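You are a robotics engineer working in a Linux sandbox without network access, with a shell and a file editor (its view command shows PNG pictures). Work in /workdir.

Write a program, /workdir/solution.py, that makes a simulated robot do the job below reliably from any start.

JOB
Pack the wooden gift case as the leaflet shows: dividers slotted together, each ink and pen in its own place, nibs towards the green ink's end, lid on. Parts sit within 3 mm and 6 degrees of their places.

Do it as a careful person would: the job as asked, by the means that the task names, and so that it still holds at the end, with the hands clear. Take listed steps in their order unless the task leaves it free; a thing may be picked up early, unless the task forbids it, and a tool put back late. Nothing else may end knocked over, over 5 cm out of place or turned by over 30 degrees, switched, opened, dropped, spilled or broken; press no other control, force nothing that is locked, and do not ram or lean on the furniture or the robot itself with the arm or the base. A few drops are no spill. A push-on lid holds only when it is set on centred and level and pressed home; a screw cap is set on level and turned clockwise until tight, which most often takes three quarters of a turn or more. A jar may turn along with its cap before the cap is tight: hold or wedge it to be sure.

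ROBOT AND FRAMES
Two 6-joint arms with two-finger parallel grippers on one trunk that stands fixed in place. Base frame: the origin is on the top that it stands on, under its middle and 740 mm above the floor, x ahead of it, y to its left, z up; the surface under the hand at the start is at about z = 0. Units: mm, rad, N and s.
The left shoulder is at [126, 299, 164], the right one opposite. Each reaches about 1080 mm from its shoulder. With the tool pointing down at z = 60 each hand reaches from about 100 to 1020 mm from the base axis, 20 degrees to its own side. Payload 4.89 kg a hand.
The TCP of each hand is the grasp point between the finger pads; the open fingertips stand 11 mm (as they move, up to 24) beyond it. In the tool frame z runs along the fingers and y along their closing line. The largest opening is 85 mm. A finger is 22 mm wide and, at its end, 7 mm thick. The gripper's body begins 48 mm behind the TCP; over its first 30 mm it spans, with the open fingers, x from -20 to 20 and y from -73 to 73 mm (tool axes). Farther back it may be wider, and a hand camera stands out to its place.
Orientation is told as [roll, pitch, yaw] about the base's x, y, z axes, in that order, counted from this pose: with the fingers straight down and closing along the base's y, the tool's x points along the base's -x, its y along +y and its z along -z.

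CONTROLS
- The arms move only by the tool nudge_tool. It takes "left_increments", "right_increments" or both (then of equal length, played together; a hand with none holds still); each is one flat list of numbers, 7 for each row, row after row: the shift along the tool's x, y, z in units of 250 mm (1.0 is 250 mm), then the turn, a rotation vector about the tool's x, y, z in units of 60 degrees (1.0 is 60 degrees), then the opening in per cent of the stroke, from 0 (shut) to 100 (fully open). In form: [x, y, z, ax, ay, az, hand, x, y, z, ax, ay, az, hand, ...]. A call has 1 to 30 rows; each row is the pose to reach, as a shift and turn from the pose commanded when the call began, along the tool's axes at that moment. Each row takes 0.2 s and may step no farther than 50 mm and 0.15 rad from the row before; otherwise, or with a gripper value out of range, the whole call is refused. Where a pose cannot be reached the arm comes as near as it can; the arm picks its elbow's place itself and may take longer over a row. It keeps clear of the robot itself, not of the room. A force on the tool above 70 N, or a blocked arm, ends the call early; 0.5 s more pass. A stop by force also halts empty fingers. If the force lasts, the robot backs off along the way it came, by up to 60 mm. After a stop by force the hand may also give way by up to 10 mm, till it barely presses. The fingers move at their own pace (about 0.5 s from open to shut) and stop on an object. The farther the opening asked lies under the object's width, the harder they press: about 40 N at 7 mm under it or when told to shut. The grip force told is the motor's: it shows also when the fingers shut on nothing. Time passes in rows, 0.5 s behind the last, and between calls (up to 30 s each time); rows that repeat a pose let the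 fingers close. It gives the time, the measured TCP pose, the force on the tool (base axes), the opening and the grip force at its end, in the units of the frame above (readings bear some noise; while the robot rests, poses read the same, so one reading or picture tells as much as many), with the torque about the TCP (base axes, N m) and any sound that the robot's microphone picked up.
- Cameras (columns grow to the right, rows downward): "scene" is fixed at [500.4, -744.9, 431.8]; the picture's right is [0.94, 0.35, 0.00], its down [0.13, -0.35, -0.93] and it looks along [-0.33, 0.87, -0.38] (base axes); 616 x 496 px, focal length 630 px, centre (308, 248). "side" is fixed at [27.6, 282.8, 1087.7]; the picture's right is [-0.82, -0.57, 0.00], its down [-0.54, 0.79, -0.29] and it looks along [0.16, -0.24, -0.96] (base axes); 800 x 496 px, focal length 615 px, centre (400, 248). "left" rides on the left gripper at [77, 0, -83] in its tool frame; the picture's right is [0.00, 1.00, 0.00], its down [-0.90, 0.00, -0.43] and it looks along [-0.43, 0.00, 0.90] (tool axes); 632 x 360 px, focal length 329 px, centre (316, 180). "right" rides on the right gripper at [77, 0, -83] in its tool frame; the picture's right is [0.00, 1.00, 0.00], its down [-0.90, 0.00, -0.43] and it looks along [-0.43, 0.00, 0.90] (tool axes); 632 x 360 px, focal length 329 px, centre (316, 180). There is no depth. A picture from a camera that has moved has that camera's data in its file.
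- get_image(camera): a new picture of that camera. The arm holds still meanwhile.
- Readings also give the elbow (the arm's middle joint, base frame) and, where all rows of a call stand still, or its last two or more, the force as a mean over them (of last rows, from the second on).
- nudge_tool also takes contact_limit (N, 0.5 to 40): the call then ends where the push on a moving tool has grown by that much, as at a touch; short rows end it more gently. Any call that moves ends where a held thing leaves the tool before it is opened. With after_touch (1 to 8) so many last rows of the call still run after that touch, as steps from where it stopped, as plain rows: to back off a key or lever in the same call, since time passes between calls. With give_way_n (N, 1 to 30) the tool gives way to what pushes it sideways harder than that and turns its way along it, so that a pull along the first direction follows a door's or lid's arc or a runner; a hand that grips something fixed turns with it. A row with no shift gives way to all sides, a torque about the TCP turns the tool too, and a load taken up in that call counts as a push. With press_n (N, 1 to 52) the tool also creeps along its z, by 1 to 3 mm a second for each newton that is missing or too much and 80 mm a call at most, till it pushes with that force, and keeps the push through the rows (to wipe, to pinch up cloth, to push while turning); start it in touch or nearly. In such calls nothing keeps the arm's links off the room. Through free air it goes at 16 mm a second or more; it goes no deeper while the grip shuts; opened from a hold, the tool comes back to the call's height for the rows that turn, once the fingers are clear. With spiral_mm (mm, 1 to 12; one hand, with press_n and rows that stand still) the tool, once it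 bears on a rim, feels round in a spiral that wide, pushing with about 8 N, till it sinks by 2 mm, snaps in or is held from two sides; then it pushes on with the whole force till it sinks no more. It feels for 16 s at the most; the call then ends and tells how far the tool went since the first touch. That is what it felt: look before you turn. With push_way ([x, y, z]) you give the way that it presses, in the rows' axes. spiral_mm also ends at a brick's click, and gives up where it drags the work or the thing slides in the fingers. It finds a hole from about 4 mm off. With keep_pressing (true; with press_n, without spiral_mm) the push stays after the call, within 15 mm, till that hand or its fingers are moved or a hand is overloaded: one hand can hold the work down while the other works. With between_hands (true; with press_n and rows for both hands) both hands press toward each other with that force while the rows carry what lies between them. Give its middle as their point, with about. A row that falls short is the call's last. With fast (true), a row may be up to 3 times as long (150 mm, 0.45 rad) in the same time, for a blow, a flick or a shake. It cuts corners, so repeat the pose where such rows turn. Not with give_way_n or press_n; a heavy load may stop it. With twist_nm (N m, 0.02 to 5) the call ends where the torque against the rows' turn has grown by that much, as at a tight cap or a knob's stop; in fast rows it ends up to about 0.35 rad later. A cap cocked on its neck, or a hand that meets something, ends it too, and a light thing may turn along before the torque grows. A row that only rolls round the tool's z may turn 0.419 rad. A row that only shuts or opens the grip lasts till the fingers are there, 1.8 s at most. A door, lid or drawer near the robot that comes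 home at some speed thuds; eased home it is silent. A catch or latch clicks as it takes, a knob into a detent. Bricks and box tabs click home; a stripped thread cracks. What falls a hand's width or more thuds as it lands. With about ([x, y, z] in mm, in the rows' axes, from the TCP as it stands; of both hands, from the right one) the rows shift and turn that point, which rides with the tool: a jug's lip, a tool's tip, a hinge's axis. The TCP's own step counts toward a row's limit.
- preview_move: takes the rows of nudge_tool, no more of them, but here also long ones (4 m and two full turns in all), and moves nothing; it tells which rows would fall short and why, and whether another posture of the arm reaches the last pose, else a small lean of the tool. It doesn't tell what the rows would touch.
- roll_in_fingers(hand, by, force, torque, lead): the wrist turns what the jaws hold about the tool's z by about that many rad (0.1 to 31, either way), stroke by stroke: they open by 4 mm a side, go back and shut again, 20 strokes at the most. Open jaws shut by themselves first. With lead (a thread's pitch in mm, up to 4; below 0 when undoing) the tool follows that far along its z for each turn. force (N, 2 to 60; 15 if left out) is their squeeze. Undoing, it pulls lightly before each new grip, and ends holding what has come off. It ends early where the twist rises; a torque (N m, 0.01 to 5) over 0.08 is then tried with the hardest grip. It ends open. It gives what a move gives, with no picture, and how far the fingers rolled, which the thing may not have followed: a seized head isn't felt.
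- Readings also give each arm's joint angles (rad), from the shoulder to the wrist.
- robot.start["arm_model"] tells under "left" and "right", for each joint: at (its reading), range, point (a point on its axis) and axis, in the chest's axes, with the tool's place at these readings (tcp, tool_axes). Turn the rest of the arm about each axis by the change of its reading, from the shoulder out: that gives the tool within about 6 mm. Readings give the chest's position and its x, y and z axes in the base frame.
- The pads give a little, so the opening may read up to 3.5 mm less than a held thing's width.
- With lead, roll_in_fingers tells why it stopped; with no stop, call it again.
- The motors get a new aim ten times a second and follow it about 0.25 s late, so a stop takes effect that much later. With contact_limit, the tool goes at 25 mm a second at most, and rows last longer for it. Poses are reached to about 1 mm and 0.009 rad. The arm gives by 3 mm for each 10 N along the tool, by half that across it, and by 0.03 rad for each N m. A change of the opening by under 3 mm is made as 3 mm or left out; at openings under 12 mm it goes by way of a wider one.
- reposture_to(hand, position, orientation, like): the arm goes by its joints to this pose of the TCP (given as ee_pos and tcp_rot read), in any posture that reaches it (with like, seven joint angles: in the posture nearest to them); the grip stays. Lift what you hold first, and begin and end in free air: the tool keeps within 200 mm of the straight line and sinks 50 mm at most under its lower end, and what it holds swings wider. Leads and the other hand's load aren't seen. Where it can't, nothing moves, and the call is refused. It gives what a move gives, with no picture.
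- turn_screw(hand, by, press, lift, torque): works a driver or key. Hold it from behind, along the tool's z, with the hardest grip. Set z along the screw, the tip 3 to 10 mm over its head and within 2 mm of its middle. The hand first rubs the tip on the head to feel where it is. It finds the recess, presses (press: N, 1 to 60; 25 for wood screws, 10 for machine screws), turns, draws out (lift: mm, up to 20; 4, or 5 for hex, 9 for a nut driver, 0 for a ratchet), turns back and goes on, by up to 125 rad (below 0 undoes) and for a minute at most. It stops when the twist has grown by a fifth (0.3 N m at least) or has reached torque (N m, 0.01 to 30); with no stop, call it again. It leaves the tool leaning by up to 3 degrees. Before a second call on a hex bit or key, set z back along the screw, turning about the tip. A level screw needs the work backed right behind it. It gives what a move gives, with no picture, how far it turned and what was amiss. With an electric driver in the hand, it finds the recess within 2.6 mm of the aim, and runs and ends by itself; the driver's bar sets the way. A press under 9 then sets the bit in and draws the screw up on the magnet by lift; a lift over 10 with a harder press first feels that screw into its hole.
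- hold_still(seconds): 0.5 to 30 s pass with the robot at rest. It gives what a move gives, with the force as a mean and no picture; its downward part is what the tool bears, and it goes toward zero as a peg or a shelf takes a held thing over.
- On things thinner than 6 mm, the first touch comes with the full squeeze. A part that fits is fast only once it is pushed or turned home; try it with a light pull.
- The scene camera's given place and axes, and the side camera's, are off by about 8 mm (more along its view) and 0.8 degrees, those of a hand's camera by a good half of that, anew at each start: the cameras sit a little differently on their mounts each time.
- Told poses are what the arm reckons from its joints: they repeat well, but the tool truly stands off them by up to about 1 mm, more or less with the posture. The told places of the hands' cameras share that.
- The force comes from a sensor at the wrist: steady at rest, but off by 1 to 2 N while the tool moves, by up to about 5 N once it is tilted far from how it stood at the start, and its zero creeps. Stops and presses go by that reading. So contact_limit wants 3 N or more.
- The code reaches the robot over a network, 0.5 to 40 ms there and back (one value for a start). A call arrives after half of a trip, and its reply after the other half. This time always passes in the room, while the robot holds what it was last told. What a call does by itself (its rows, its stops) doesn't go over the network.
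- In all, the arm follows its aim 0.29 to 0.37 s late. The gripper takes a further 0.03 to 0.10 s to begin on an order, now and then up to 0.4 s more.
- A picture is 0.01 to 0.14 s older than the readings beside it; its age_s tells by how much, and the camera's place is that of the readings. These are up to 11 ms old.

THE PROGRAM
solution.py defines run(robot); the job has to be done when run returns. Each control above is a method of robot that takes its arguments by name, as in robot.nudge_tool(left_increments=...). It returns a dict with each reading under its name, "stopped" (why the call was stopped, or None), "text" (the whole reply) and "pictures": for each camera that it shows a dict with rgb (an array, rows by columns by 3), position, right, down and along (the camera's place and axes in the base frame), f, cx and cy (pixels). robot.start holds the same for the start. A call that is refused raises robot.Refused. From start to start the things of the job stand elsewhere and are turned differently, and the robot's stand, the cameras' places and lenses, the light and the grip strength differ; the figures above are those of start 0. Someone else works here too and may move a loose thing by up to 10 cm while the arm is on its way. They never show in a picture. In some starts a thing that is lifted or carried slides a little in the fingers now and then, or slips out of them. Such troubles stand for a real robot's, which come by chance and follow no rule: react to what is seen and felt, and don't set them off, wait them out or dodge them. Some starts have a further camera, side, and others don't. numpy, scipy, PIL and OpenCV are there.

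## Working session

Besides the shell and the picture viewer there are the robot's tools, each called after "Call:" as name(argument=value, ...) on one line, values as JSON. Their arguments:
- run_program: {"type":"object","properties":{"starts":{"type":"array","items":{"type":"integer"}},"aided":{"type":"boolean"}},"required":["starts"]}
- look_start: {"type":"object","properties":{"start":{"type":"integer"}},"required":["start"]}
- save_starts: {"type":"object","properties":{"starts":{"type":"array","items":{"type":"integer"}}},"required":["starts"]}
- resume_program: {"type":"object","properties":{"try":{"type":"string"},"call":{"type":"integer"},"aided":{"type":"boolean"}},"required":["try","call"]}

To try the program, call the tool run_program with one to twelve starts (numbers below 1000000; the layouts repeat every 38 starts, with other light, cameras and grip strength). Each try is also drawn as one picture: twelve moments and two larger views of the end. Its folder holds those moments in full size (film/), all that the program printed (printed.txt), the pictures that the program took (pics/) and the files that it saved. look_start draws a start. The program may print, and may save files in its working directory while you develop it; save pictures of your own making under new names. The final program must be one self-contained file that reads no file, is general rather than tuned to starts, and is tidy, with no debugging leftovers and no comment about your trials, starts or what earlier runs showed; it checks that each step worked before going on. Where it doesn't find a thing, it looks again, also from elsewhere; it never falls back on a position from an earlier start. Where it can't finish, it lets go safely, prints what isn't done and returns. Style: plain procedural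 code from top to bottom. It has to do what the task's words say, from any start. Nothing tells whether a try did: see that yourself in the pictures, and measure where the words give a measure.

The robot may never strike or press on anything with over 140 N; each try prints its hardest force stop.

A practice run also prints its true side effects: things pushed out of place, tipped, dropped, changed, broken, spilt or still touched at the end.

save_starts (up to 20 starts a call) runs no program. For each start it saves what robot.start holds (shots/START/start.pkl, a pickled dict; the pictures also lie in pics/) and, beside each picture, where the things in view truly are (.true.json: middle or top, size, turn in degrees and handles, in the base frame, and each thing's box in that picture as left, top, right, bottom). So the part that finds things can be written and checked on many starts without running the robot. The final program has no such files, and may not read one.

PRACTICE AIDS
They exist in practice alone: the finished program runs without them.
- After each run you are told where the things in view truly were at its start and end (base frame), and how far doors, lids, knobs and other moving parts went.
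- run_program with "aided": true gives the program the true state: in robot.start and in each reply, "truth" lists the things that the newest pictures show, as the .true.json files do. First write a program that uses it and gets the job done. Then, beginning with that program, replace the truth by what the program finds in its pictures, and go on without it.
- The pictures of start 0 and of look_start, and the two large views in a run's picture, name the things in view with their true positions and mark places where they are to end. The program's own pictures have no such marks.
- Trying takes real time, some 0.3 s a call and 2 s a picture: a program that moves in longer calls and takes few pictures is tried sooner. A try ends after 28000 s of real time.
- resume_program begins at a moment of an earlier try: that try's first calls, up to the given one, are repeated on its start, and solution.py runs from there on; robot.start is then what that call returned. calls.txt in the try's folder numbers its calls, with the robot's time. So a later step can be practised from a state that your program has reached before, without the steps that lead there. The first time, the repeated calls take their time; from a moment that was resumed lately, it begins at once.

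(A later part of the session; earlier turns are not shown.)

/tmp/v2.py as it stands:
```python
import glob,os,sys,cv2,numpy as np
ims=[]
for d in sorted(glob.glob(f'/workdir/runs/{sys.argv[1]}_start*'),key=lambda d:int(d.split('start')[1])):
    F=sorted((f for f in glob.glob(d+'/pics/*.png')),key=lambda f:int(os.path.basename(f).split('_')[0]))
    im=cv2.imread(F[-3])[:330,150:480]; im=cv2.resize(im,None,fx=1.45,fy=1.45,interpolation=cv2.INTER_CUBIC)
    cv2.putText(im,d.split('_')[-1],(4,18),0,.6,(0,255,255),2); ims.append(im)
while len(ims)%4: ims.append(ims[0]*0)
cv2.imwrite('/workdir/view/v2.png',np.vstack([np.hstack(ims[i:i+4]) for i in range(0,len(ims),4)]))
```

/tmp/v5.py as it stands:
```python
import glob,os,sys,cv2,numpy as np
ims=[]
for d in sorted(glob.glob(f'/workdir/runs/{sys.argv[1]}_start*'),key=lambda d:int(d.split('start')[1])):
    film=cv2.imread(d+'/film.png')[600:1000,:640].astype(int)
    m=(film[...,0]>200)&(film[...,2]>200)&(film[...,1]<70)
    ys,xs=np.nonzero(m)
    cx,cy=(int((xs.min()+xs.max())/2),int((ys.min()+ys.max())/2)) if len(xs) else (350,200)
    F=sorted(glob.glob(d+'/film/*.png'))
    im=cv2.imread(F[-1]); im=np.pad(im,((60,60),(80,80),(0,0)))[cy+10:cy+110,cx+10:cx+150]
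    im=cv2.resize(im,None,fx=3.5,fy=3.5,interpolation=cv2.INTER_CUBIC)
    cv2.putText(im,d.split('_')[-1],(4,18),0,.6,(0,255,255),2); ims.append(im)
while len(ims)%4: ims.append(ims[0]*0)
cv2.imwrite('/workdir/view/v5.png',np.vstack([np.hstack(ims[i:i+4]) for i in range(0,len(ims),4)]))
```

Call:
run_program(starts=[94,95,96,98,99,102,103,105,107,108,110,111])

```text
start 94: the program ran to its end; ended at 1077 s after 710 calls; force stops 0; side effects: none; picture: runs/033_start94/film.png
truly, at the start (base frame, mm): wooden gift case middle [187.0, 112.0, 18.0], turned 42.0 degrees; long divider middle [365.0, 350.0, 19.0], turned -90.0 degrees; long divider middle [405.0, 350.0, 19.0], turned -90.0 degrees; notched divider middle [245.0, 350.0, 19.0], turned -90.0 degrees; notched divider middle [285.0, 350.0, 19.0], turned -90.0 degrees; notched divider middle [325.0, 350.0, 19.0], turned -90.0 degrees; small red ink bottle middle [488.0, 76.0, 26.0], turned 92.0 degrees; small orange ink bottle middle [137.0, -322.0, 26.0], turned -105.0 degrees; small yellow ink bottle middle [189.0, -198.0, 26.0], turned 2.0 degrees; small green ink bottle middle [361.0, -346.0, 26.0], turned 76.0 degrees; small teal ink bottle middle [224.0, -51.0, 26.0], turned -102.0 degrees; small blue ink bottle middle [110.0, -143.0, 26.0], turned 178.0 degrees; small purple ink bottle middle [358.0, -39.0, 26.0], turned 64.0 degrees; small pink ink bottle middle [256.0, -292.0, 26.0], turned 64.0 degrees; blue gift pen middle [468.0, 390.0, 23.0], turned -90.0 degrees; red gift pen middle [512.0, 390.0, 23.0], turned -90.0 degrees
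truly, at the end (base frame, mm): wooden gift case middle [177.0, 105.0, 18.0], turned 44.0 degrees; long divider middle [199.0, 82.0, 20.0], turned -136.0 degrees; long divider middle [155.0, 129.0, 20.0], turned 44.0 degrees; notched divider middle [145.0, 76.0, 20.0], turned -47.0 degrees; notched divider middle [208.0, 136.0, 20.0], turned -46.0 degrees; notched divider middle [177.0, 106.0, 20.0], turned 134.0 degrees; small red ink bottle middle [91.0, 98.0, 31.0], turned 10.0 degrees; small orange ink bottle middle [122.0, 129.0, 31.0], turned -60.0 degrees; small yellow ink bottle middle [154.0, 159.0, 31.0], turned 25.0 degrees; small green ink bottle middle [187.0, 189.0, 31.0], turned 163.0 degrees; small teal ink bottle middle [166.0, 20.0, 31.0], turned -98.0 degrees; small blue ink bottle middle [198.0, 50.0, 31.0], turned -179.0 degrees; small purple ink bottle middle [230.0, 81.0, 31.0], turned 95.0 degrees; small pink ink bottle middle [262.0, 111.0, 31.0], turned 108.0 degrees; blue gift pen middle [167.0, 113.0, 30.0], turned 50.0 degrees; red gift pen middle [185.0, 95.0, 30.0], turned 42.0 degrees
long divider 2: it does not go down into its grooves
notched divider 2: it slipped out of the fingers
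orange ink: it does not go down into its place
orange ink: it is not where it was seen before
The case is packed and closed.

start 95: the program ran to its end; ended at 820 s after 567 calls; force stops 0; side effects: none; picture: runs/033_start95/film.png
truly, at the start (base frame, mm): wooden gift case middle [373.0, 97.0, 18.0], turned -1.0 degrees; long divider middle [365.0, 350.0, 19.0], turned -90.0 degrees; long divider middle [405.0, 350.0, 19.0], turned -90.0 degrees; notched divider middle [245.0, 350.0, 19.0], turned -90.0 degrees; notched divider middle [285.0, 350.0, 19.0], turned -90.0 degrees; notched divider middle [325.0, 350.0, 19.0], turned -90.0 degrees; small red ink bottle middle [178.0, 148.0, 26.0], turned 71.0 degrees; small orange ink bottle middle [80.0, -230.0, 26.0], turned 129.0 degrees; small yellow ink bottle middle [107.0, 48.0, 26.0], turned 166.0 degrees; small green ink bottle middle [369.0, -98.0, 26.0], turned 101.0 degrees; small teal ink bottle middle [295.0, -159.0, 26.0], turned -163.0 degrees; small blue ink bottle middle [228.0, -346.0, 26.0], turned -116.0 degrees; small purple ink bottle middle [442.0, -84.0, 26.0], turned -50.0 degrees; small pink ink bottle middle [251.0, -28.0, 26.0], turned 162.0 degrees; blue gift pen middle [468.0, 390.0, 23.0], turned -90.0 degrees; red gift pen middle [512.0, 390.0, 23.0], turned -90.0 degrees
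truly, at the end (base frame, mm): wooden gift case middle [371.0, 91.0, 18.0], turned -2.0 degrees; long divider middle [372.0, 123.0, 20.0], turned 178.0 degrees; long divider middle [370.0, 58.0, 20.0], turned 178.0 degrees; notched divider middle [415.0, 89.0, 20.0], turned 88.0 degrees; notched divider middle [327.0, 93.0, 20.0], turned 88.0 degrees; notched divider middle [372.0, 91.0, 20.0], turned -92.0 degrees; small red ink bottle middle [434.0, 34.0, 31.0], turned 89.0 degrees; small orange ink bottle middle [390.0, 36.0, 31.0], turned 166.0 degrees; small yellow ink bottle middle [347.0, 38.0, 31.0], turned -98.0 degrees; small green ink bottle middle [303.0, 39.0, 31.0], turned 101.0 degrees; small teal ink bottle middle [439.0, 142.0, 31.0], turned -105.0 degrees; small blue ink bottle middle [396.0, 144.0, 31.0], turned 82.0 degrees; small purple ink bottle middle [351.0, 145.0, 31.0], turned -13.0 degrees; small pink ink bottle middle [307.0, 147.0, 31.0], turned 180.0 degrees; blue gift pen middle [372.0, 79.0, 30.0], turned 180.0 degrees; red gift pen middle [373.0, 103.0, 30.0], turned 175.0 degrees
notched divider 1: it slipped out of the fingers
purple ink: it is not where it was seen before
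The case is packed and closed.

start 96: the program ran to its end; ended at 877 s after 575 calls; force stops 0; side effects: none; picture: runs/033_start96/film.png
truly, at the start (base frame, mm): wooden gift case middle [164.0, 150.0, 18.0], turned 113.0 degrees; long divider middle [365.0, 400.0, 19.0], turned -90.0 degrees; long divider middle [405.0, 400.0, 19.0], turned -90.0 degrees; notched divider middle [245.0, 400.0, 19.0], turned -90.0 degrees; notched divider middle [285.0, 400.0, 19.0], turned -90.0 degrees; notched divider middle [325.0, 400.0, 19.0], turned -90.0 degrees; small red ink bottle middle [332.0, 33.0, 26.0], turned 51.0 degrees; small orange ink bottle middle [257.0, -145.0, 26.0], turned -17.0 degrees; small yellow ink bottle middle [259.0, -308.0, 26.0], turned -65.0 degrees; small green ink bottle middle [112.0, -23.0, 26.0], turned -167.0 degrees; small teal ink bottle middle [181.0, -225.0, 26.0], turned 46.0 degrees; small blue ink bottle middle [308.0, -246.0, 26.0], turned -98.0 degrees; small purple ink bottle middle [384.0, 198.0, 26.0], turned -125.0 degrees; small pink ink bottle middle [107.0, -120.0, 26.0], turned 179.0 degrees; blue gift pen middle [468.0, 440.0, 23.0], turned -90.0 degrees; red gift pen middle [512.0, 440.0, 23.0], turned -90.0 degrees
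truly, at the end (base frame, mm): wooden gift case middle [167.0, 150.0, 18.0], turned 113.0 degrees; long divider middle [197.0, 162.0, 20.0], turned 112.0 degrees; long divider middle [138.0, 137.0, 20.0], turned 113.0 degrees; notched divider middle [183.0, 109.0, 20.0], turned 23.0 degrees; notched divider middle [151.0, 191.0, 20.0], turned -157.0 degrees; notched divider middle [167.0, 149.0, 20.0], turned -157.0 degrees; small orange ink bottle middle [126.0, 108.0, 31.0], turned 15.0 degrees; small yellow ink bottle middle [109.0, 148.0, 31.0], turned 34.0 degrees; small green ink bottle middle [93.0, 190.0, 31.0], turned 126.0 degrees; small teal ink bottle middle [243.0, 110.0, 31.0], turned 79.0 degrees; small blue ink bottle middle [225.0, 150.0, 31.0], turned -46.0 degrees; small purple ink bottle middle [208.0, 190.0, 31.0], turned -132.0 degrees; small pink ink bottle middle [192.0, 231.0, 31.0], turned -148.0 degrees; blue gift pen middle [157.0, 145.0, 30.0], turned 112.0 degrees; red gift pen middle [179.0, 154.0, 30.0], turned 100.0 degrees; window lid middle [167.0, 150.0, 56.0], turned -67.0 degrees
yellow ink: it is not where it was seen before
The case is packed and closed.

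start 98: the program ran to its end; ended at 828 s after 555 calls; force stops 0; side effects: none; picture: runs/033_start98/film.png
truly, at the start (base frame, mm): wooden gift case middle [253.0, 32.0, 18.0], turned 26.0 degrees; long divider middle [365.0, 300.0, 19.0], turned -90.0 degrees; long divider middle [405.0, 300.0, 19.0], turned -90.0 degrees; notched divider middle [245.0, 300.0, 19.0], turned -90.0 degrees; notched divider middle [285.0, 300.0, 19.0], turned -90.0 degrees; notched divider middle [325.0, 300.0, 19.0], turned -90.0 degrees; small red ink bottle middle [429.0, -28.0, 26.0], turned -100.0 degrees; small orange ink bottle middle [303.0, -389.0, 26.0], turned 139.0 degrees; small yellow ink bottle middle [237.0, -138.0, 26.0], turned -24.0 degrees; small green ink bottle middle [212.0, -270.0, 26.0], turned 85.0 degrees; small teal ink bottle middle [295.0, -216.0, 26.0], turned 100.0 degrees; small blue ink bottle middle [105.0, -249.0, 26.0], turned -34.0 degrees; small purple ink bottle middle [110.0, -155.0, 26.0], turned 152.0 degrees; small pink ink bottle middle [429.0, 64.0, 26.0], turned 111.0 degrees; blue gift pen middle [468.0, 340.0, 23.0], turned -90.0 degrees; red gift pen middle [512.0, 340.0, 23.0], turned -90.0 degrees
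truly, at the end (base frame, mm): wooden gift case middle [249.0, 33.0, 18.0], turned 26.0 degrees; long divider middle [263.0, 5.0, 20.0], turned 26.0 degrees; long divider middle [235.0, 63.0, 20.0], turned -154.0 degrees; notched divider middle [209.0, 15.0, 20.0], turned 116.0 degrees; notched divider middle [289.0, 53.0, 20.0], turned -64.0 degrees; notched divider middle [249.0, 34.0, 20.0], turned 116.0 degrees; small red ink bottle middle [166.0, 53.0, 31.0], turned -94.0 degrees; small orange ink bottle middle [206.0, 72.0, 31.0], turned -155.0 degrees; small yellow ink bottle middle [245.0, 91.0, 31.0], turned -18.0 degrees; small green ink bottle middle [284.0, 111.0, 31.0], turned 71.0 degrees; small teal ink bottle middle [214.0, -44.0, 31.0], turned 126.0 degrees; small blue ink bottle middle [253.0, -25.0, 31.0], turned -88.0 degrees; small purple ink bottle middle [293.0, -6.0, 31.0], turned 158.0 degrees; small pink ink bottle middle [332.0, 14.0, 31.0], turned 118.0 degrees; blue gift pen middle [243.0, 44.0, 30.0], turned 26.0 degrees; red gift pen middle [253.0, 23.0, 30.0], turned 26.0 degrees
long divider 2: it slipped out of the fingers
long divider 2: it slipped out of the fingers
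The case is packed and closed.

start 99: the program ran to its end; ended at 711 s after 504 calls; force stops 0; side effects: none; picture: runs/033_start99/film.png
truly, at the start (base frame, mm): wooden gift case middle [379.0, -82.0, 18.0], turned -98.0 degrees; long divider middle [365.0, 200.0, 19.0], turned -90.0 degrees; long divider middle [405.0, 200.0, 19.0], turned -90.0 degrees; notched divider middle [245.0, 200.0, 19.0], turned -90.0 degrees; notched divider middle [285.0, 200.0, 19.0], turned -90.0 degrees; notched divider middle [325.0, 200.0, 19.0], turned -90.0 degrees; small red ink bottle middle [275.0, -433.0, 26.0], turned 130.0 degrees; small orange ink bottle middle [169.0, -304.0, 26.0], turned -172.0 degrees; small yellow ink bottle middle [225.0, 15.0, 26.0], turned -136.0 degrees; small green ink bottle middle [201.0, -228.0, 26.0], turned -55.0 degrees; small teal ink bottle middle [245.0, -526.0, 26.0], turned 2.0 degrees; small blue ink bottle middle [281.0, -301.0, 26.0], turned -48.0 degrees; small purple ink bottle middle [145.0, -41.0, 26.0], turned -124.0 degrees; small pink ink bottle middle [167.0, -136.0, 26.0], turned -12.0 degrees; blue gift pen middle [470.0, 237.0, 23.0], turned -91.0 degrees; red gift pen middle [512.0, 240.0, 23.0], turned -90.0 degrees
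truly, at the end (base frame, mm): wooden gift case middle [369.0, -76.0, 18.0], turned -98.0 degrees; long divider middle [400.0, -81.0, 20.0], turned -98.0 degrees; long divider middle [337.0, -72.0, 20.0], turned -98.0 degrees; notched divider middle [362.0, -120.0, 20.0], turned -8.0 degrees; notched divider middle [376.0, -32.0, 20.0], turned -8.0 degrees; notched divider middle [369.0, -76.0, 20.0], turned -8.0 degrees; small red ink bottle middle [305.0, -134.0, 31.0], turned -68.0 degrees; small orange ink bottle middle [313.0, -90.0, 31.0], turned 146.0 degrees; small yellow ink bottle middle [319.0, -47.0, 31.0], turned -151.0 degrees; small green ink bottle middle [326.0, -3.0, 31.0], turned 7.0 degrees; small teal ink bottle middle [413.0, -150.0, 31.0], turned 44.0 degrees; small blue ink bottle middle [419.0, -105.0, 31.0], turned -27.0 degrees; small purple ink bottle middle [424.0, -62.0, 31.0], turned 118.0 degrees; small pink ink bottle middle [432.0, -19.0, 31.0], turned -11.0 degrees; blue gift pen middle [356.0, -75.0, 30.0], turned 83.0 degrees; red gift pen middle [381.0, -79.0, 30.0], turned 88.0 degrees
The case is packed and closed.

start 102: the program ran to its end; ended at 711 s after 405 calls; force stops 0; side effects: none; picture: runs/033_start102/film.png
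truly, at the start (base frame, mm): wooden gift case middle [231.0, 125.0, 18.0], turned -172.0 degrees; long divider middle [365.0, 350.0, 19.0], turned -90.0 degrees; long divider middle [405.0, 350.0, 19.0], turned -90.0 degrees; notched divider middle [245.0, 350.0, 19.0], turned -90.0 degrees; notched divider middle [285.0, 350.0, 19.0], turned -90.0 degrees; notched divider middle [325.0, 350.0, 19.0], turned -90.0 degrees; small red ink bottle middle [267.0, -90.0, 26.0], turned 33.0 degrees; small orange ink bottle middle [391.0, 4.0, 26.0], turned -78.0 degrees; small yellow ink bottle middle [419.0, 139.0, 26.0], turned 137.0 degrees; small green ink bottle middle [300.0, -229.0, 26.0], turned -82.0 degrees; small teal ink bottle middle [92.0, -248.0, 26.0], turned -7.0 degrees; small blue ink bottle middle [156.0, -174.0, 26.0], turned 99.0 degrees; small purple ink bottle middle [198.0, -258.0, 26.0], turned 143.0 degrees; small pink ink bottle middle [192.0, -99.0, 26.0], turned -170.0 degrees; blue gift pen middle [468.0, 403.0, 23.0], turned -21.0 degrees; red gift pen middle [512.0, 390.0, 23.0], turned -90.0 degrees
truly, at the end (base frame, mm): wooden gift case middle [227.0, 126.0, 18.0], turned -172.0 degrees; long divider middle [233.0, 94.0, 20.0], turned 8.0 degrees; long divider middle [222.0, 157.0, 20.0], turned -172.0 degrees; notched divider middle [228.0, 386.0, 14.0], turned -90.0 degrees; notched divider middle [282.0, 350.0, 19.0], turned -90.0 degrees; notched divider middle [322.0, 351.0, 19.0], turned -90.0 degrees; small red ink bottle middle [267.0, -90.0, 26.0], turned 33.0 degrees; small orange ink bottle middle [391.0, 4.0, 26.0], turned -78.0 degrees; small yellow ink bottle middle [419.0, 139.0, 26.0], turned 137.0 degrees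; small green ink bottle middle [300.0, -229.0, 26.0], turned -82.0 degrees; small teal ink bottle middle [92.0, -248.0, 26.0], turned -7.0 degrees; small blue ink bottle middle [156.0, -174.0, 26.0], turned 99.0 degrees; small purple ink bottle middle [198.0, -258.0, 26.0], turned 143.0 degrees; small pink ink bottle middle [192.0, -99.0, 26.0], turned -170.0 degrees; blue gift pen middle [468.0, 403.0, 23.0], turned -21.0 degrees; red gift pen middle [512.0, 390.0, 23.0], turned -90.0 degrees
long divider 2: it slipped out of the fingers
long divider 2: the right hand could not take it over
long divider 2: the right hand could not take it over
notched divider 1: it does not stand in its slot of the rack
notched divider 1: it had to be pushed clear of its neighbours
notched divider 1: it had to be pushed clear of its neighbours
notched divider 1: it had to be pushed clear of its neighbours
notched divider 1: it had to be pushed clear of its neighbours
notched divider 1: it had to be pushed clear of its neighbours
notched divider 1: it had to be pushed clear of its neighbours
notched divider 1: it had to be pushed clear of its neighbours
Not done: notched divider 1, notched divider 2, notched divider 3, blue pen, red pen, red ink, orange ink, yellow ink, green ink, teal ink, blue ink, purple ink, pink ink, lid

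start 103: the program ran to its end; ended at 758 s after 560 calls; force stops 0; side effects: none; picture: runs/033_start103/film.png
truly, at the start (base frame, mm): wooden gift case middle [322.0, -84.0, 18.0], turned -170.0 degrees; long divider middle [365.0, 200.0, 19.0], turned -90.0 degrees; long divider middle [405.0, 200.0, 19.0], turned -90.0 degrees; notched divider middle [245.0, 200.0, 19.0], turned -90.0 degrees; notched divider middle [285.0, 200.0, 19.0], turned -90.0 degrees; notched divider middle [325.0, 200.0, 19.0], turned -90.0 degrees; small red ink bottle middle [216.0, -413.0, 26.0], turned 97.0 degrees; small orange ink bottle middle [427.0, -219.0, 26.0], turned -81.0 degrees; small yellow ink bottle middle [470.0, -47.0, 26.0], turned -114.0 degrees; small green ink bottle middle [425.0, -297.0, 26.0], turned -158.0 degrees; small teal ink bottle middle [307.0, -257.0, 26.0], turned 84.0 degrees; small blue ink bottle middle [180.0, -531.0, 26.0], turned 163.0 degrees; small purple ink bottle middle [158.0, -106.0, 26.0], turned 51.0 degrees; small pink ink bottle middle [313.0, -322.0, 26.0], turned 37.0 degrees; blue gift pen middle [468.0, 240.0, 23.0], turned -90.0 degrees; red gift pen middle [512.0, 240.0, 23.0], turned -90.0 degrees
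truly, at the end (base frame, mm): wooden gift case middle [322.0, -79.0, 18.0], turned -170.0 degrees; long divider middle [328.0, -110.0, 20.0], turned 10.0 degrees; long divider middle [317.0, -47.0, 20.0], turned 10.0 degrees; notched divider middle [279.0, -86.0, 20.0], turned -80.0 degrees; notched divider middle [366.0, -71.0, 20.0], turned -80.0 degrees; notched divider middle [322.0, -79.0, 20.0], turned -80.0 degrees; small red ink bottle middle [248.0, -38.0, 31.0], turned 107.0 degrees; small orange ink bottle middle [291.0, -30.0, 31.0], turned -31.0 degrees; small yellow ink bottle middle [335.0, -22.0, 31.0], turned -95.0 degrees; small green ink bottle middle [378.0, -15.0, 31.0], turned -129.0 degrees; small teal ink bottle middle [267.0, -144.0, 31.0], turned 111.0 degrees; small blue ink bottle middle [310.0, -136.0, 31.0], turned 53.0 degrees; small purple ink bottle middle [353.0, -129.0, 31.0], turned 41.0 degrees; small pink ink bottle middle [396.0, -121.0, 31.0], turned 67.0 degrees; blue gift pen middle [319.0, -66.0, 30.0], turned 10.0 degrees; red gift pen middle [323.0, -91.0, 30.0], turned 7.0 degrees
teal ink: it is not where it was seen before
The case is packed and closed.

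start 105: the program ran to its end; ended at 833 s after 552 calls; force stops 0; side effects: none; picture: runs/033_start105/film.png
truly, at the start (base frame, mm): wooden gift case middle [331.0, 84.0, 18.0], turned -92.0 degrees; long divider middle [365.0, 300.0, 19.0], turned -90.0 degrees; long divider middle [405.0, 300.0, 19.0], turned -90.0 degrees; notched divider middle [245.0, 300.0, 19.0], turned -90.0 degrees; notched divider middle [285.0, 300.0, 19.0], turned -90.0 degrees; notched divider middle [325.0, 300.0, 19.0], turned -90.0 degrees; small red ink bottle middle [252.0, -163.0, 26.0], turned 6.0 degrees; small orange ink bottle middle [100.0, -159.0, 26.0], turned -112.0 degrees; small yellow ink bottle middle [486.0, -38.0, 26.0], turned -89.0 degrees; small green ink bottle middle [198.0, -227.0, 26.0], turned -150.0 degrees; small teal ink bottle middle [374.0, -121.0, 26.0], turned -46.0 degrees; small blue ink bottle middle [299.0, -359.0, 26.0], turned -57.0 degrees; small purple ink bottle middle [264.0, -431.0, 26.0], turned 175.0 degrees; small pink ink bottle middle [190.0, 132.0, 26.0], turned 168.0 degrees; blue gift pen middle [468.0, 340.0, 23.0], turned -90.0 degrees; red gift pen middle [512.0, 340.0, 23.0], turned -90.0 degrees
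truly, at the end (base frame, mm): wooden gift case middle [326.0, 92.0, 18.0], turned -92.0 degrees; long divider middle [358.0, 91.0, 20.0], turned 88.0 degrees; long divider middle [294.0, 94.0, 20.0], turned 88.0 degrees; notched divider middle [324.0, 48.0, 20.0], turned 178.0 degrees; notched divider middle [327.0, 137.0, 20.0], turned -2.0 degrees; notched divider middle [326.0, 92.0, 20.0], turned 178.0 degrees; small red ink bottle middle [271.0, 29.0, 31.0], turned 13.0 degrees; small orange ink bottle middle [272.0, 73.0, 31.0], turned -65.0 degrees; small yellow ink bottle middle [273.0, 117.0, 31.0], turned -82.0 degrees; small green ink bottle middle [275.0, 161.0, 31.0], turned -22.0 degrees; small teal ink bottle middle [378.0, 25.0, 31.0], turned -38.0 degrees; small blue ink bottle middle [380.0, 69.0, 31.0], turned 31.0 degrees; small purple ink bottle middle [380.0, 113.0, 31.0], turned -157.0 degrees; small pink ink bottle middle [381.0, 156.0, 31.0], turned 157.0 degrees; blue gift pen middle [314.0, 92.0, 30.0], turned 89.0 degrees; red gift pen middle [337.0, 91.0, 30.0], turned 90.0 degrees
blue pen: it slipped out of the fingers
red pen: a pen is not seen in its notches
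The case is packed and closed.

start 107: the program ran to its end; ended at 741 s after 524 calls; force stops 0; side effects: none; picture: runs/033_start107/film.png
truly, at the start (base frame, mm): wooden gift case middle [305.0, 12.0, 18.0], turned -12.0 degrees; long divider middle [365.0, 250.0, 19.0], turned -90.0 degrees; long divider middle [405.0, 250.0, 19.0], turned -90.0 degrees; notched divider middle [245.0, 250.0, 19.0], turned -90.0 degrees; notched divider middle [285.0, 250.0, 19.0], turned -90.0 degrees; notched divider middle [325.0, 250.0, 19.0], turned -90.0 degrees; small red ink bottle middle [360.0, -128.0, 26.0], turned 78.0 degrees; small orange ink bottle middle [260.0, -210.0, 26.0], turned -33.0 degrees; small yellow ink bottle middle [432.0, -446.0, 26.0], turned 133.0 degrees; small green ink bottle middle [297.0, -303.0, 26.0], turned -77.0 degrees; small teal ink bottle middle [429.0, -147.0, 26.0], turned 142.0 degrees; small blue ink bottle middle [287.0, -136.0, 26.0], turned -166.0 degrees; small purple ink bottle middle [209.0, -364.0, 26.0], turned 48.0 degrees; small pink ink bottle middle [160.0, -243.0, 26.0], turned 36.0 degrees; blue gift pen middle [468.0, 290.0, 23.0], turned -90.0 degrees; red gift pen middle [512.0, 290.0, 23.0], turned -90.0 degrees
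truly, at the end (base frame, mm): wooden gift case middle [303.0, 18.0, 18.0], turned -12.0 degrees; long divider middle [309.0, 49.0, 20.0], turned -12.0 degrees; long divider middle [296.0, -14.0, 20.0], turned -12.0 degrees; notched divider middle [346.0, 8.0, 20.0], turned -102.0 degrees; notched divider middle [260.0, 26.0, 20.0], turned -102.0 degrees; notched divider middle [303.0, 17.0, 20.0], turned -102.0 degrees; small red ink bottle middle [356.0, -49.0, 31.0], turned 66.0 degrees; small orange ink bottle middle [313.0, -41.0, 31.0], turned -4.0 degrees; small yellow ink bottle middle [271.0, -32.0, 31.0], turned -162.0 degrees; small green ink bottle middle [227.0, -23.0, 31.0], turned -29.0 degrees; small teal ink bottle middle [379.0, 57.0, 31.0], turned 170.0 degrees; small blue ink bottle middle [336.0, 65.0, 31.0], turned -141.0 degrees; small purple ink bottle middle [292.0, 74.0, 31.0], turned 58.0 degrees; small pink ink bottle middle [249.0, 83.0, 31.0], turned 5.0 degrees; blue gift pen middle [302.0, 5.0, 30.0], turned 171.0 degrees; red gift pen middle [307.0, 29.0, 30.0], turned 167.0 degrees
teal ink: it is not where it was seen before
The case is packed and closed.

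start 108: the program ran to its end; ended at 752 s after 512 calls; force stops 0; side effects: none; picture: runs/033_start108/film.png
truly, at the start (base frame, mm): wooden gift case middle [321.0, 62.0, 18.0], turned -101.0 degrees; long divider middle [365.0, 300.0, 19.0], turned -90.0 degrees; long divider middle [405.0, 300.0, 19.0], turned -90.0 degrees; notched divider middle [245.0, 300.0, 19.0], turned -90.0 degrees; notched divider middle [285.0, 300.0, 19.0], turned -90.0 degrees; notched divider middle [325.0, 300.0, 19.0], turned -90.0 degrees; small red ink bottle middle [315.0, -332.0, 26.0], turned -78.0 degrees; small orange ink bottle middle [195.0, -389.0, 26.0], turned 175.0 degrees; small yellow ink bottle middle [211.0, -224.0, 26.0], turned -103.0 degrees; small green ink bottle middle [155.0, 28.0, 26.0], turned -128.0 degrees; small teal ink bottle middle [279.0, -161.0, 26.0], turned -36.0 degrees; small blue ink bottle middle [82.0, -99.0, 26.0], turned 54.0 degrees; small purple ink bottle middle [466.0, 70.0, 26.0], turned 38.0 degrees; small pink ink bottle middle [373.0, -155.0, 26.0], turned -107.0 degrees; blue gift pen middle [468.0, 340.0, 23.0], turned -90.0 degrees; red gift pen middle [512.0, 340.0, 23.0], turned -90.0 degrees
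truly, at the end (base frame, mm): wooden gift case middle [319.0, 71.0, 18.0], turned -101.0 degrees; long divider middle [351.0, 65.0, 20.0], turned 79.0 degrees; long divider middle [288.0, 77.0, 20.0], turned 79.0 degrees; notched divider middle [312.0, 28.0, 20.0], turned 170.0 degrees; notched divider middle [328.0, 114.0, 20.0], turned -11.0 degrees; notched divider middle [319.0, 71.0, 20.0], turned 169.0 degrees; small red ink bottle middle [254.0, 16.0, 31.0], turned 2.0 degrees; small orange ink bottle middle [262.0, 59.0, 31.0], turned -165.0 degrees; small yellow ink bottle middle [271.0, 102.0, 31.0], turned -84.0 degrees; small green ink bottle middle [278.0, 145.0, 31.0], turned 152.0 degrees; small teal ink bottle middle [360.0, -4.0, 31.0], turned -17.0 degrees; small blue ink bottle middle [368.0, 38.0, 31.0], turned 13.0 degrees; small purple ink bottle middle [377.0, 83.0, 31.0], turned 37.0 degrees; small pink ink bottle middle [384.0, 126.0, 31.0], turned -88.0 degrees; blue gift pen middle [307.0, 72.0, 30.0], turned 81.0 degrees; red gift pen middle [332.0, 68.0, 30.0], turned 79.0 degrees
The case is packed and closed.

start 110: the program ran to its end; ended at 806 s after 568 calls; force stops 0; side effects: none; picture: runs/033_start110/film.png
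truly, at the start (base frame, mm): wooden gift case middle [407.0, 63.0, 18.0], turned -97.0 degrees; long divider middle [365.0, 300.0, 19.0], turned -90.0 degrees; long divider middle [405.0, 300.0, 19.0], turned -90.0 degrees; notched divider middle [245.0, 300.0, 19.0], turned -90.0 degrees; notched divider middle [285.0, 300.0, 19.0], turned -90.0 degrees; notched divider middle [325.0, 300.0, 19.0], turned -90.0 degrees; small red ink bottle middle [125.0, -9.0, 26.0], turned -142.0 degrees; small orange ink bottle middle [319.0, -293.0, 26.0], turned -3.0 degrees; small yellow ink bottle middle [203.0, 135.0, 26.0], turned 6.0 degrees; small green ink bottle middle [203.0, -304.0, 26.0], turned -173.0 degrees; small teal ink bottle middle [230.0, -72.0, 26.0], turned 2.0 degrees; small blue ink bottle middle [458.0, -112.0, 26.0], turned -158.0 degrees; small purple ink bottle middle [218.0, 19.0, 26.0], turned 3.0 degrees; small pink ink bottle middle [332.0, -86.0, 26.0], turned -131.0 degrees; blue gift pen middle [468.0, 340.0, 23.0], turned -90.0 degrees; red gift pen middle [511.0, 335.0, 23.0], turned -117.0 degrees
truly, at the end (base frame, mm): wooden gift case middle [399.0, 72.0, 18.0], turned -98.0 degrees; long divider middle [430.0, 68.0, 20.0], turned 82.0 degrees; long divider middle [367.0, 77.0, 20.0], turned 82.0 degrees; notched divider middle [392.0, 28.0, 20.0], turned 172.0 degrees; notched divider middle [405.0, 116.0, 20.0], turned -8.0 degrees; notched divider middle [398.0, 72.0, 20.0], turned 172.0 degrees; small red ink bottle middle [335.0, 15.0, 31.0], turned 0.0 degrees; small orange ink bottle middle [342.0, 58.0, 31.0], turned 39.0 degrees; small yellow ink bottle middle [348.0, 102.0, 31.0], turned -12.0 degrees; small green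 ink bottle middle [355.0, 145.0, 31.0], turned -23.0 degrees; small teal ink bottle middle [442.0, -1.0, 31.0], turned 23.0 degrees; small blue ink bottle middle [448.0, 43.0, 31.0], turned -156.0 degrees; small purple ink bottle middle [455.0, 86.0, 31.0], turned 45.0 degrees; small pink ink bottle middle [461.0, 130.0, 31.0], turned -110.0 degrees; blue gift pen middle [386.0, 73.0, 30.0], turned 81.0 degrees; red gift pen middle [410.0, 70.0, 30.0], turned 105.0 degrees
green ink: the right arm was stopped on its way (stopped in row 9 (right hand): the held thing left the tool; the commanded pose is now the measured one)
putting it back: it slipped out of the fingers
The case is packed and closed.

start 111: the program ran to its end; ended at 773 s after 515 calls; force stops 0; side effects: none; picture: runs/033_start111/film.png
truly, at the start (base frame, mm): wooden gift case middle [452.0, 99.0, 18.0], turned 176.0 degrees; long divider middle [365.0, 300.0, 19.0], turned -90.0 degrees; long divider middle [405.0, 300.0, 19.0], turned -90.0 degrees; notched divider middle [245.0, 300.0, 19.0], turned -90.0 degrees; notched divider middle [285.0, 300.0, 19.0], turned -90.0 degrees; notched divider middle [325.0, 300.0, 19.0], turned -90.0 degrees; small red ink bottle middle [183.0, 106.0, 26.0], turned -25.0 degrees; small orange ink bottle middle [282.0, -163.0, 26.0], turned 134.0 degrees; small yellow ink bottle middle [482.0, -41.0, 26.0], turned 124.0 degrees; small green ink bottle middle [190.0, 7.0, 26.0], turned -36.0 degrees; small teal ink bottle middle [166.0, -129.0, 26.0], turned -151.0 degrees; small blue ink bottle middle [344.0, -427.0, 26.0], turned -98.0 degrees; small purple ink bottle middle [89.0, -170.0, 26.0], turned 118.0 degrees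; small pink ink bottle middle [385.0, -101.0, 26.0], turned -134.0 degrees; blue gift pen middle [468.0, 340.0, 23.0], turned -90.0 degrees; red gift pen middle [512.0, 340.0, 23.0], turned -90.0 degrees
truly, at the end (base frame, mm): wooden gift case middle [456.0, 103.0, 18.0], turned 178.0 degrees; long divider middle [458.0, 135.0, 20.0], turned 178.0 degrees; long divider middle [455.0, 71.0, 20.0], turned 178.0 degrees; notched divider middle [500.0, 101.0, 20.0], turned 88.0 degrees; notched divider middle [413.0, 105.0, 20.0], turned -92.0 degrees; notched divider middle [457.0, 103.0, 20.0], turned 88.0 degrees; small red ink bottle middle [521.0, 47.0, 31.0], turned -7.0 degrees; small orange ink bottle middle [478.0, 48.0, 31.0], turned -147.0 degrees; small yellow ink bottle middle [433.0, 50.0, 31.0], turned 143.0 degrees; small green ink bottle middle [389.0, 52.0, 31.0], turned -18.0 degrees; small teal ink bottle middle [524.0, 155.0, 31.0], turned -114.0 degrees; small blue ink bottle middle [480.0, 156.0, 31.0], turned -40.0 degrees; small purple ink bottle middle [436.0, 158.0, 31.0], turned 96.0 degrees; small pink ink bottle middle [393.0, 159.0, 31.0], turned -96.0 degrees; blue gift pen middle [457.0, 91.0, 30.0], turned 177.0 degrees; red gift pen middle [458.0, 115.0, 30.0], turned 177.0 degrees
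The case is packed and closed.
```

View /workdir/runs/033_start102/film.png

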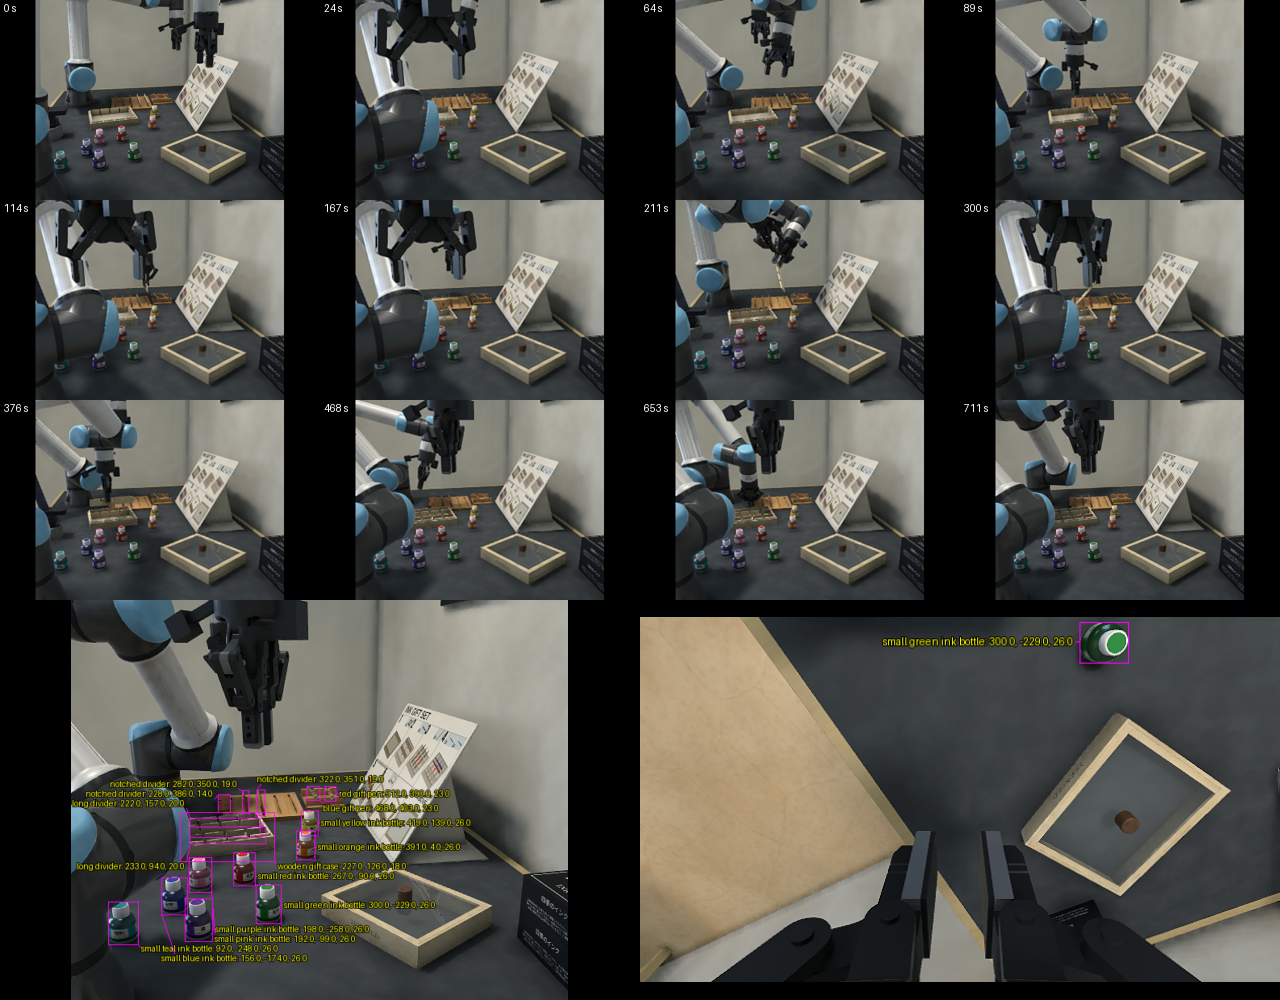

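```bash
cd /workdir && python3 tools/meas.py <<'E'
94|177 105 44|199 82 -136;155 129 44|145 76 -47;208 136 -46;177 106 134|91 98 0;122 129 0;154 159 0;187 189 0;166 20 0;198 50 0;230 81 0;262 111 0|167 113 50;185 95 42
95|371 91 -2|372 123 178;370 58 178|415 89 88;327 93 88;372 91 -92|434 34 0;390 36 0;347 38 0;303 39 0;439 142 0;396 144 0;351 145 0;307 147 0|372 79 180;373 103 175
96|167 150 113|197 162 112;138 137 113|183 109 23;151 191 -157;167 149 -157|-;126 108 0;109 148 0;93 190 0;243 110 0;225 150 0;208 190 0;192 231 0|157 145 112;179 154 100|167 150 -67
98|249 33 26|263 5 26;235 63 -154|209 15 116;289 53 -64;249 34 116|166 53 0;206 72 0;245 91 0;284 111 0;214 -44 0;253 -25 0;293 -6 0;332 14 0|243 44 26;253 23 26
99|369 -76 -98|400 -81 -98;337 -72 -98|362 -120 -8;376 -32 -8;369 -76 -8|305 -134 0;313 -90 0;319 -47 0;326 -3 0;413 -150 0;419 -105 0;424 -62 0;432 -19 0|356 -75 83;381 -79 88
103|322 -79 -170|328 -110 10;317 -47 10|279 -86 -80;366 -71 -80;322 -79 -80|248 -38 0;291 -30 0;335 -22 0;378 -15 0;267 -144 0;310 -136 0;353 -129 0;396 -121 0|319 -66 10;323 -91 7
105|326 92 -92|358 91 88;294 94 88|324 48 178;327 137 -2;326 92 178|271 29 0;272 73 0;273 117 0;275 161 0;378 25 0;380 69 0;380 113 0;381 156 0|314 92 89;337 91 90
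107|303 18 -12|309 49 -12;296 -14 -12|346 8 -102;260 26 -102;303 17 -102|356 -49 0;313 -41 0;271 -32 0;227 -23 0;379 57 0;336 65 0;292 74 0;249 83 0|302 5 171;307 29 167
108|319 71 -101|351 65 79;288 77 79|312 28 170;328 114 -11;319 71 169|254 16 0;262 59 0;271 102 0;278 145 0;360 -4 0;368 38 0;377 83 0;384 126 0|307 72 81;332 68 79
110|399 72 -98|430 68 82;367 77 82|392 28 172;405 116 -8;398 72 172|335 15 0;342 58 0;348 102 0;355 145 0;442 -1 0;448 43 0;455 86 0;461 130 0|386 73 81;410 70 105
111|456 103 178|458 135 178;455 71 178|500 101 88;413 105 -92;457 103 88|521 47 0;478 48 0;433 50 0;389 52 0;524 155 0;480 156 0;436 158 0;393 159 0|457 91 177;458 115 177
E
python3 /tmp/v2.py 033; python3 /tmp/v5.py 033; ls runs/033_start102/pics/*.png | xargs -n1 basename | sort -n | tr '\n' ' '
```

```text
000_left.png 000_right.png 000_scene.png 000_side.png 008_right.png 012_right.png 015_right.png 018_right.png 022_right.png 028_left.png 031_left.png 034_left.png 038_left.png 042_left.png 045_left.png 049_left.png 052_left.png 056_left.png 059_left.png 062_left.png 066_left.png 073_right.png 077_right.png 080_right.png 084_right.png 087_right.png 091_right.png 094_right.png 097_right.png 106_left.png 109_left.png 112_left.png 123_left.png 131_left.png 143_left.png 155_left.png 158_left.png 163_left.png 199_left.png 202_left.png 206_left.png 240_left.png 243_left.png 248_left.png 275_right.png 282_right.png 295_left.png 298_left.png 301_left.png 306_left.png 319_left.png 323_left.png 326_left.png 340_left.png 348_left.png 351_left.png 365_left.png 370_left.png 373_left.png 387_left.png 393_left.png 396_left.png 410_left.png 415_left.png 418_left.png 432_left.png 437_left.png 440_left.png Traceback (most recent call last):
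  File "/workdir/tools/meas.py", line 9, in <module>
    yaw=min((c[2],c[2]+180),key=lambda y:np.linalg.norm((I[3]-c[:2])@R(y)-seats[3]))
  File "/workdir/tools/meas.py", line 9, in <lambda>
    yaw=min((c[2],c[2]+180),key=lambda y:np.linalg.norm((I[3]-c[:2])@R(y)-seats[3]))
                                                         ~~~~^~~~~~
ValueError: operands could not be broadcast together with shapes (3,) (2,) 
```

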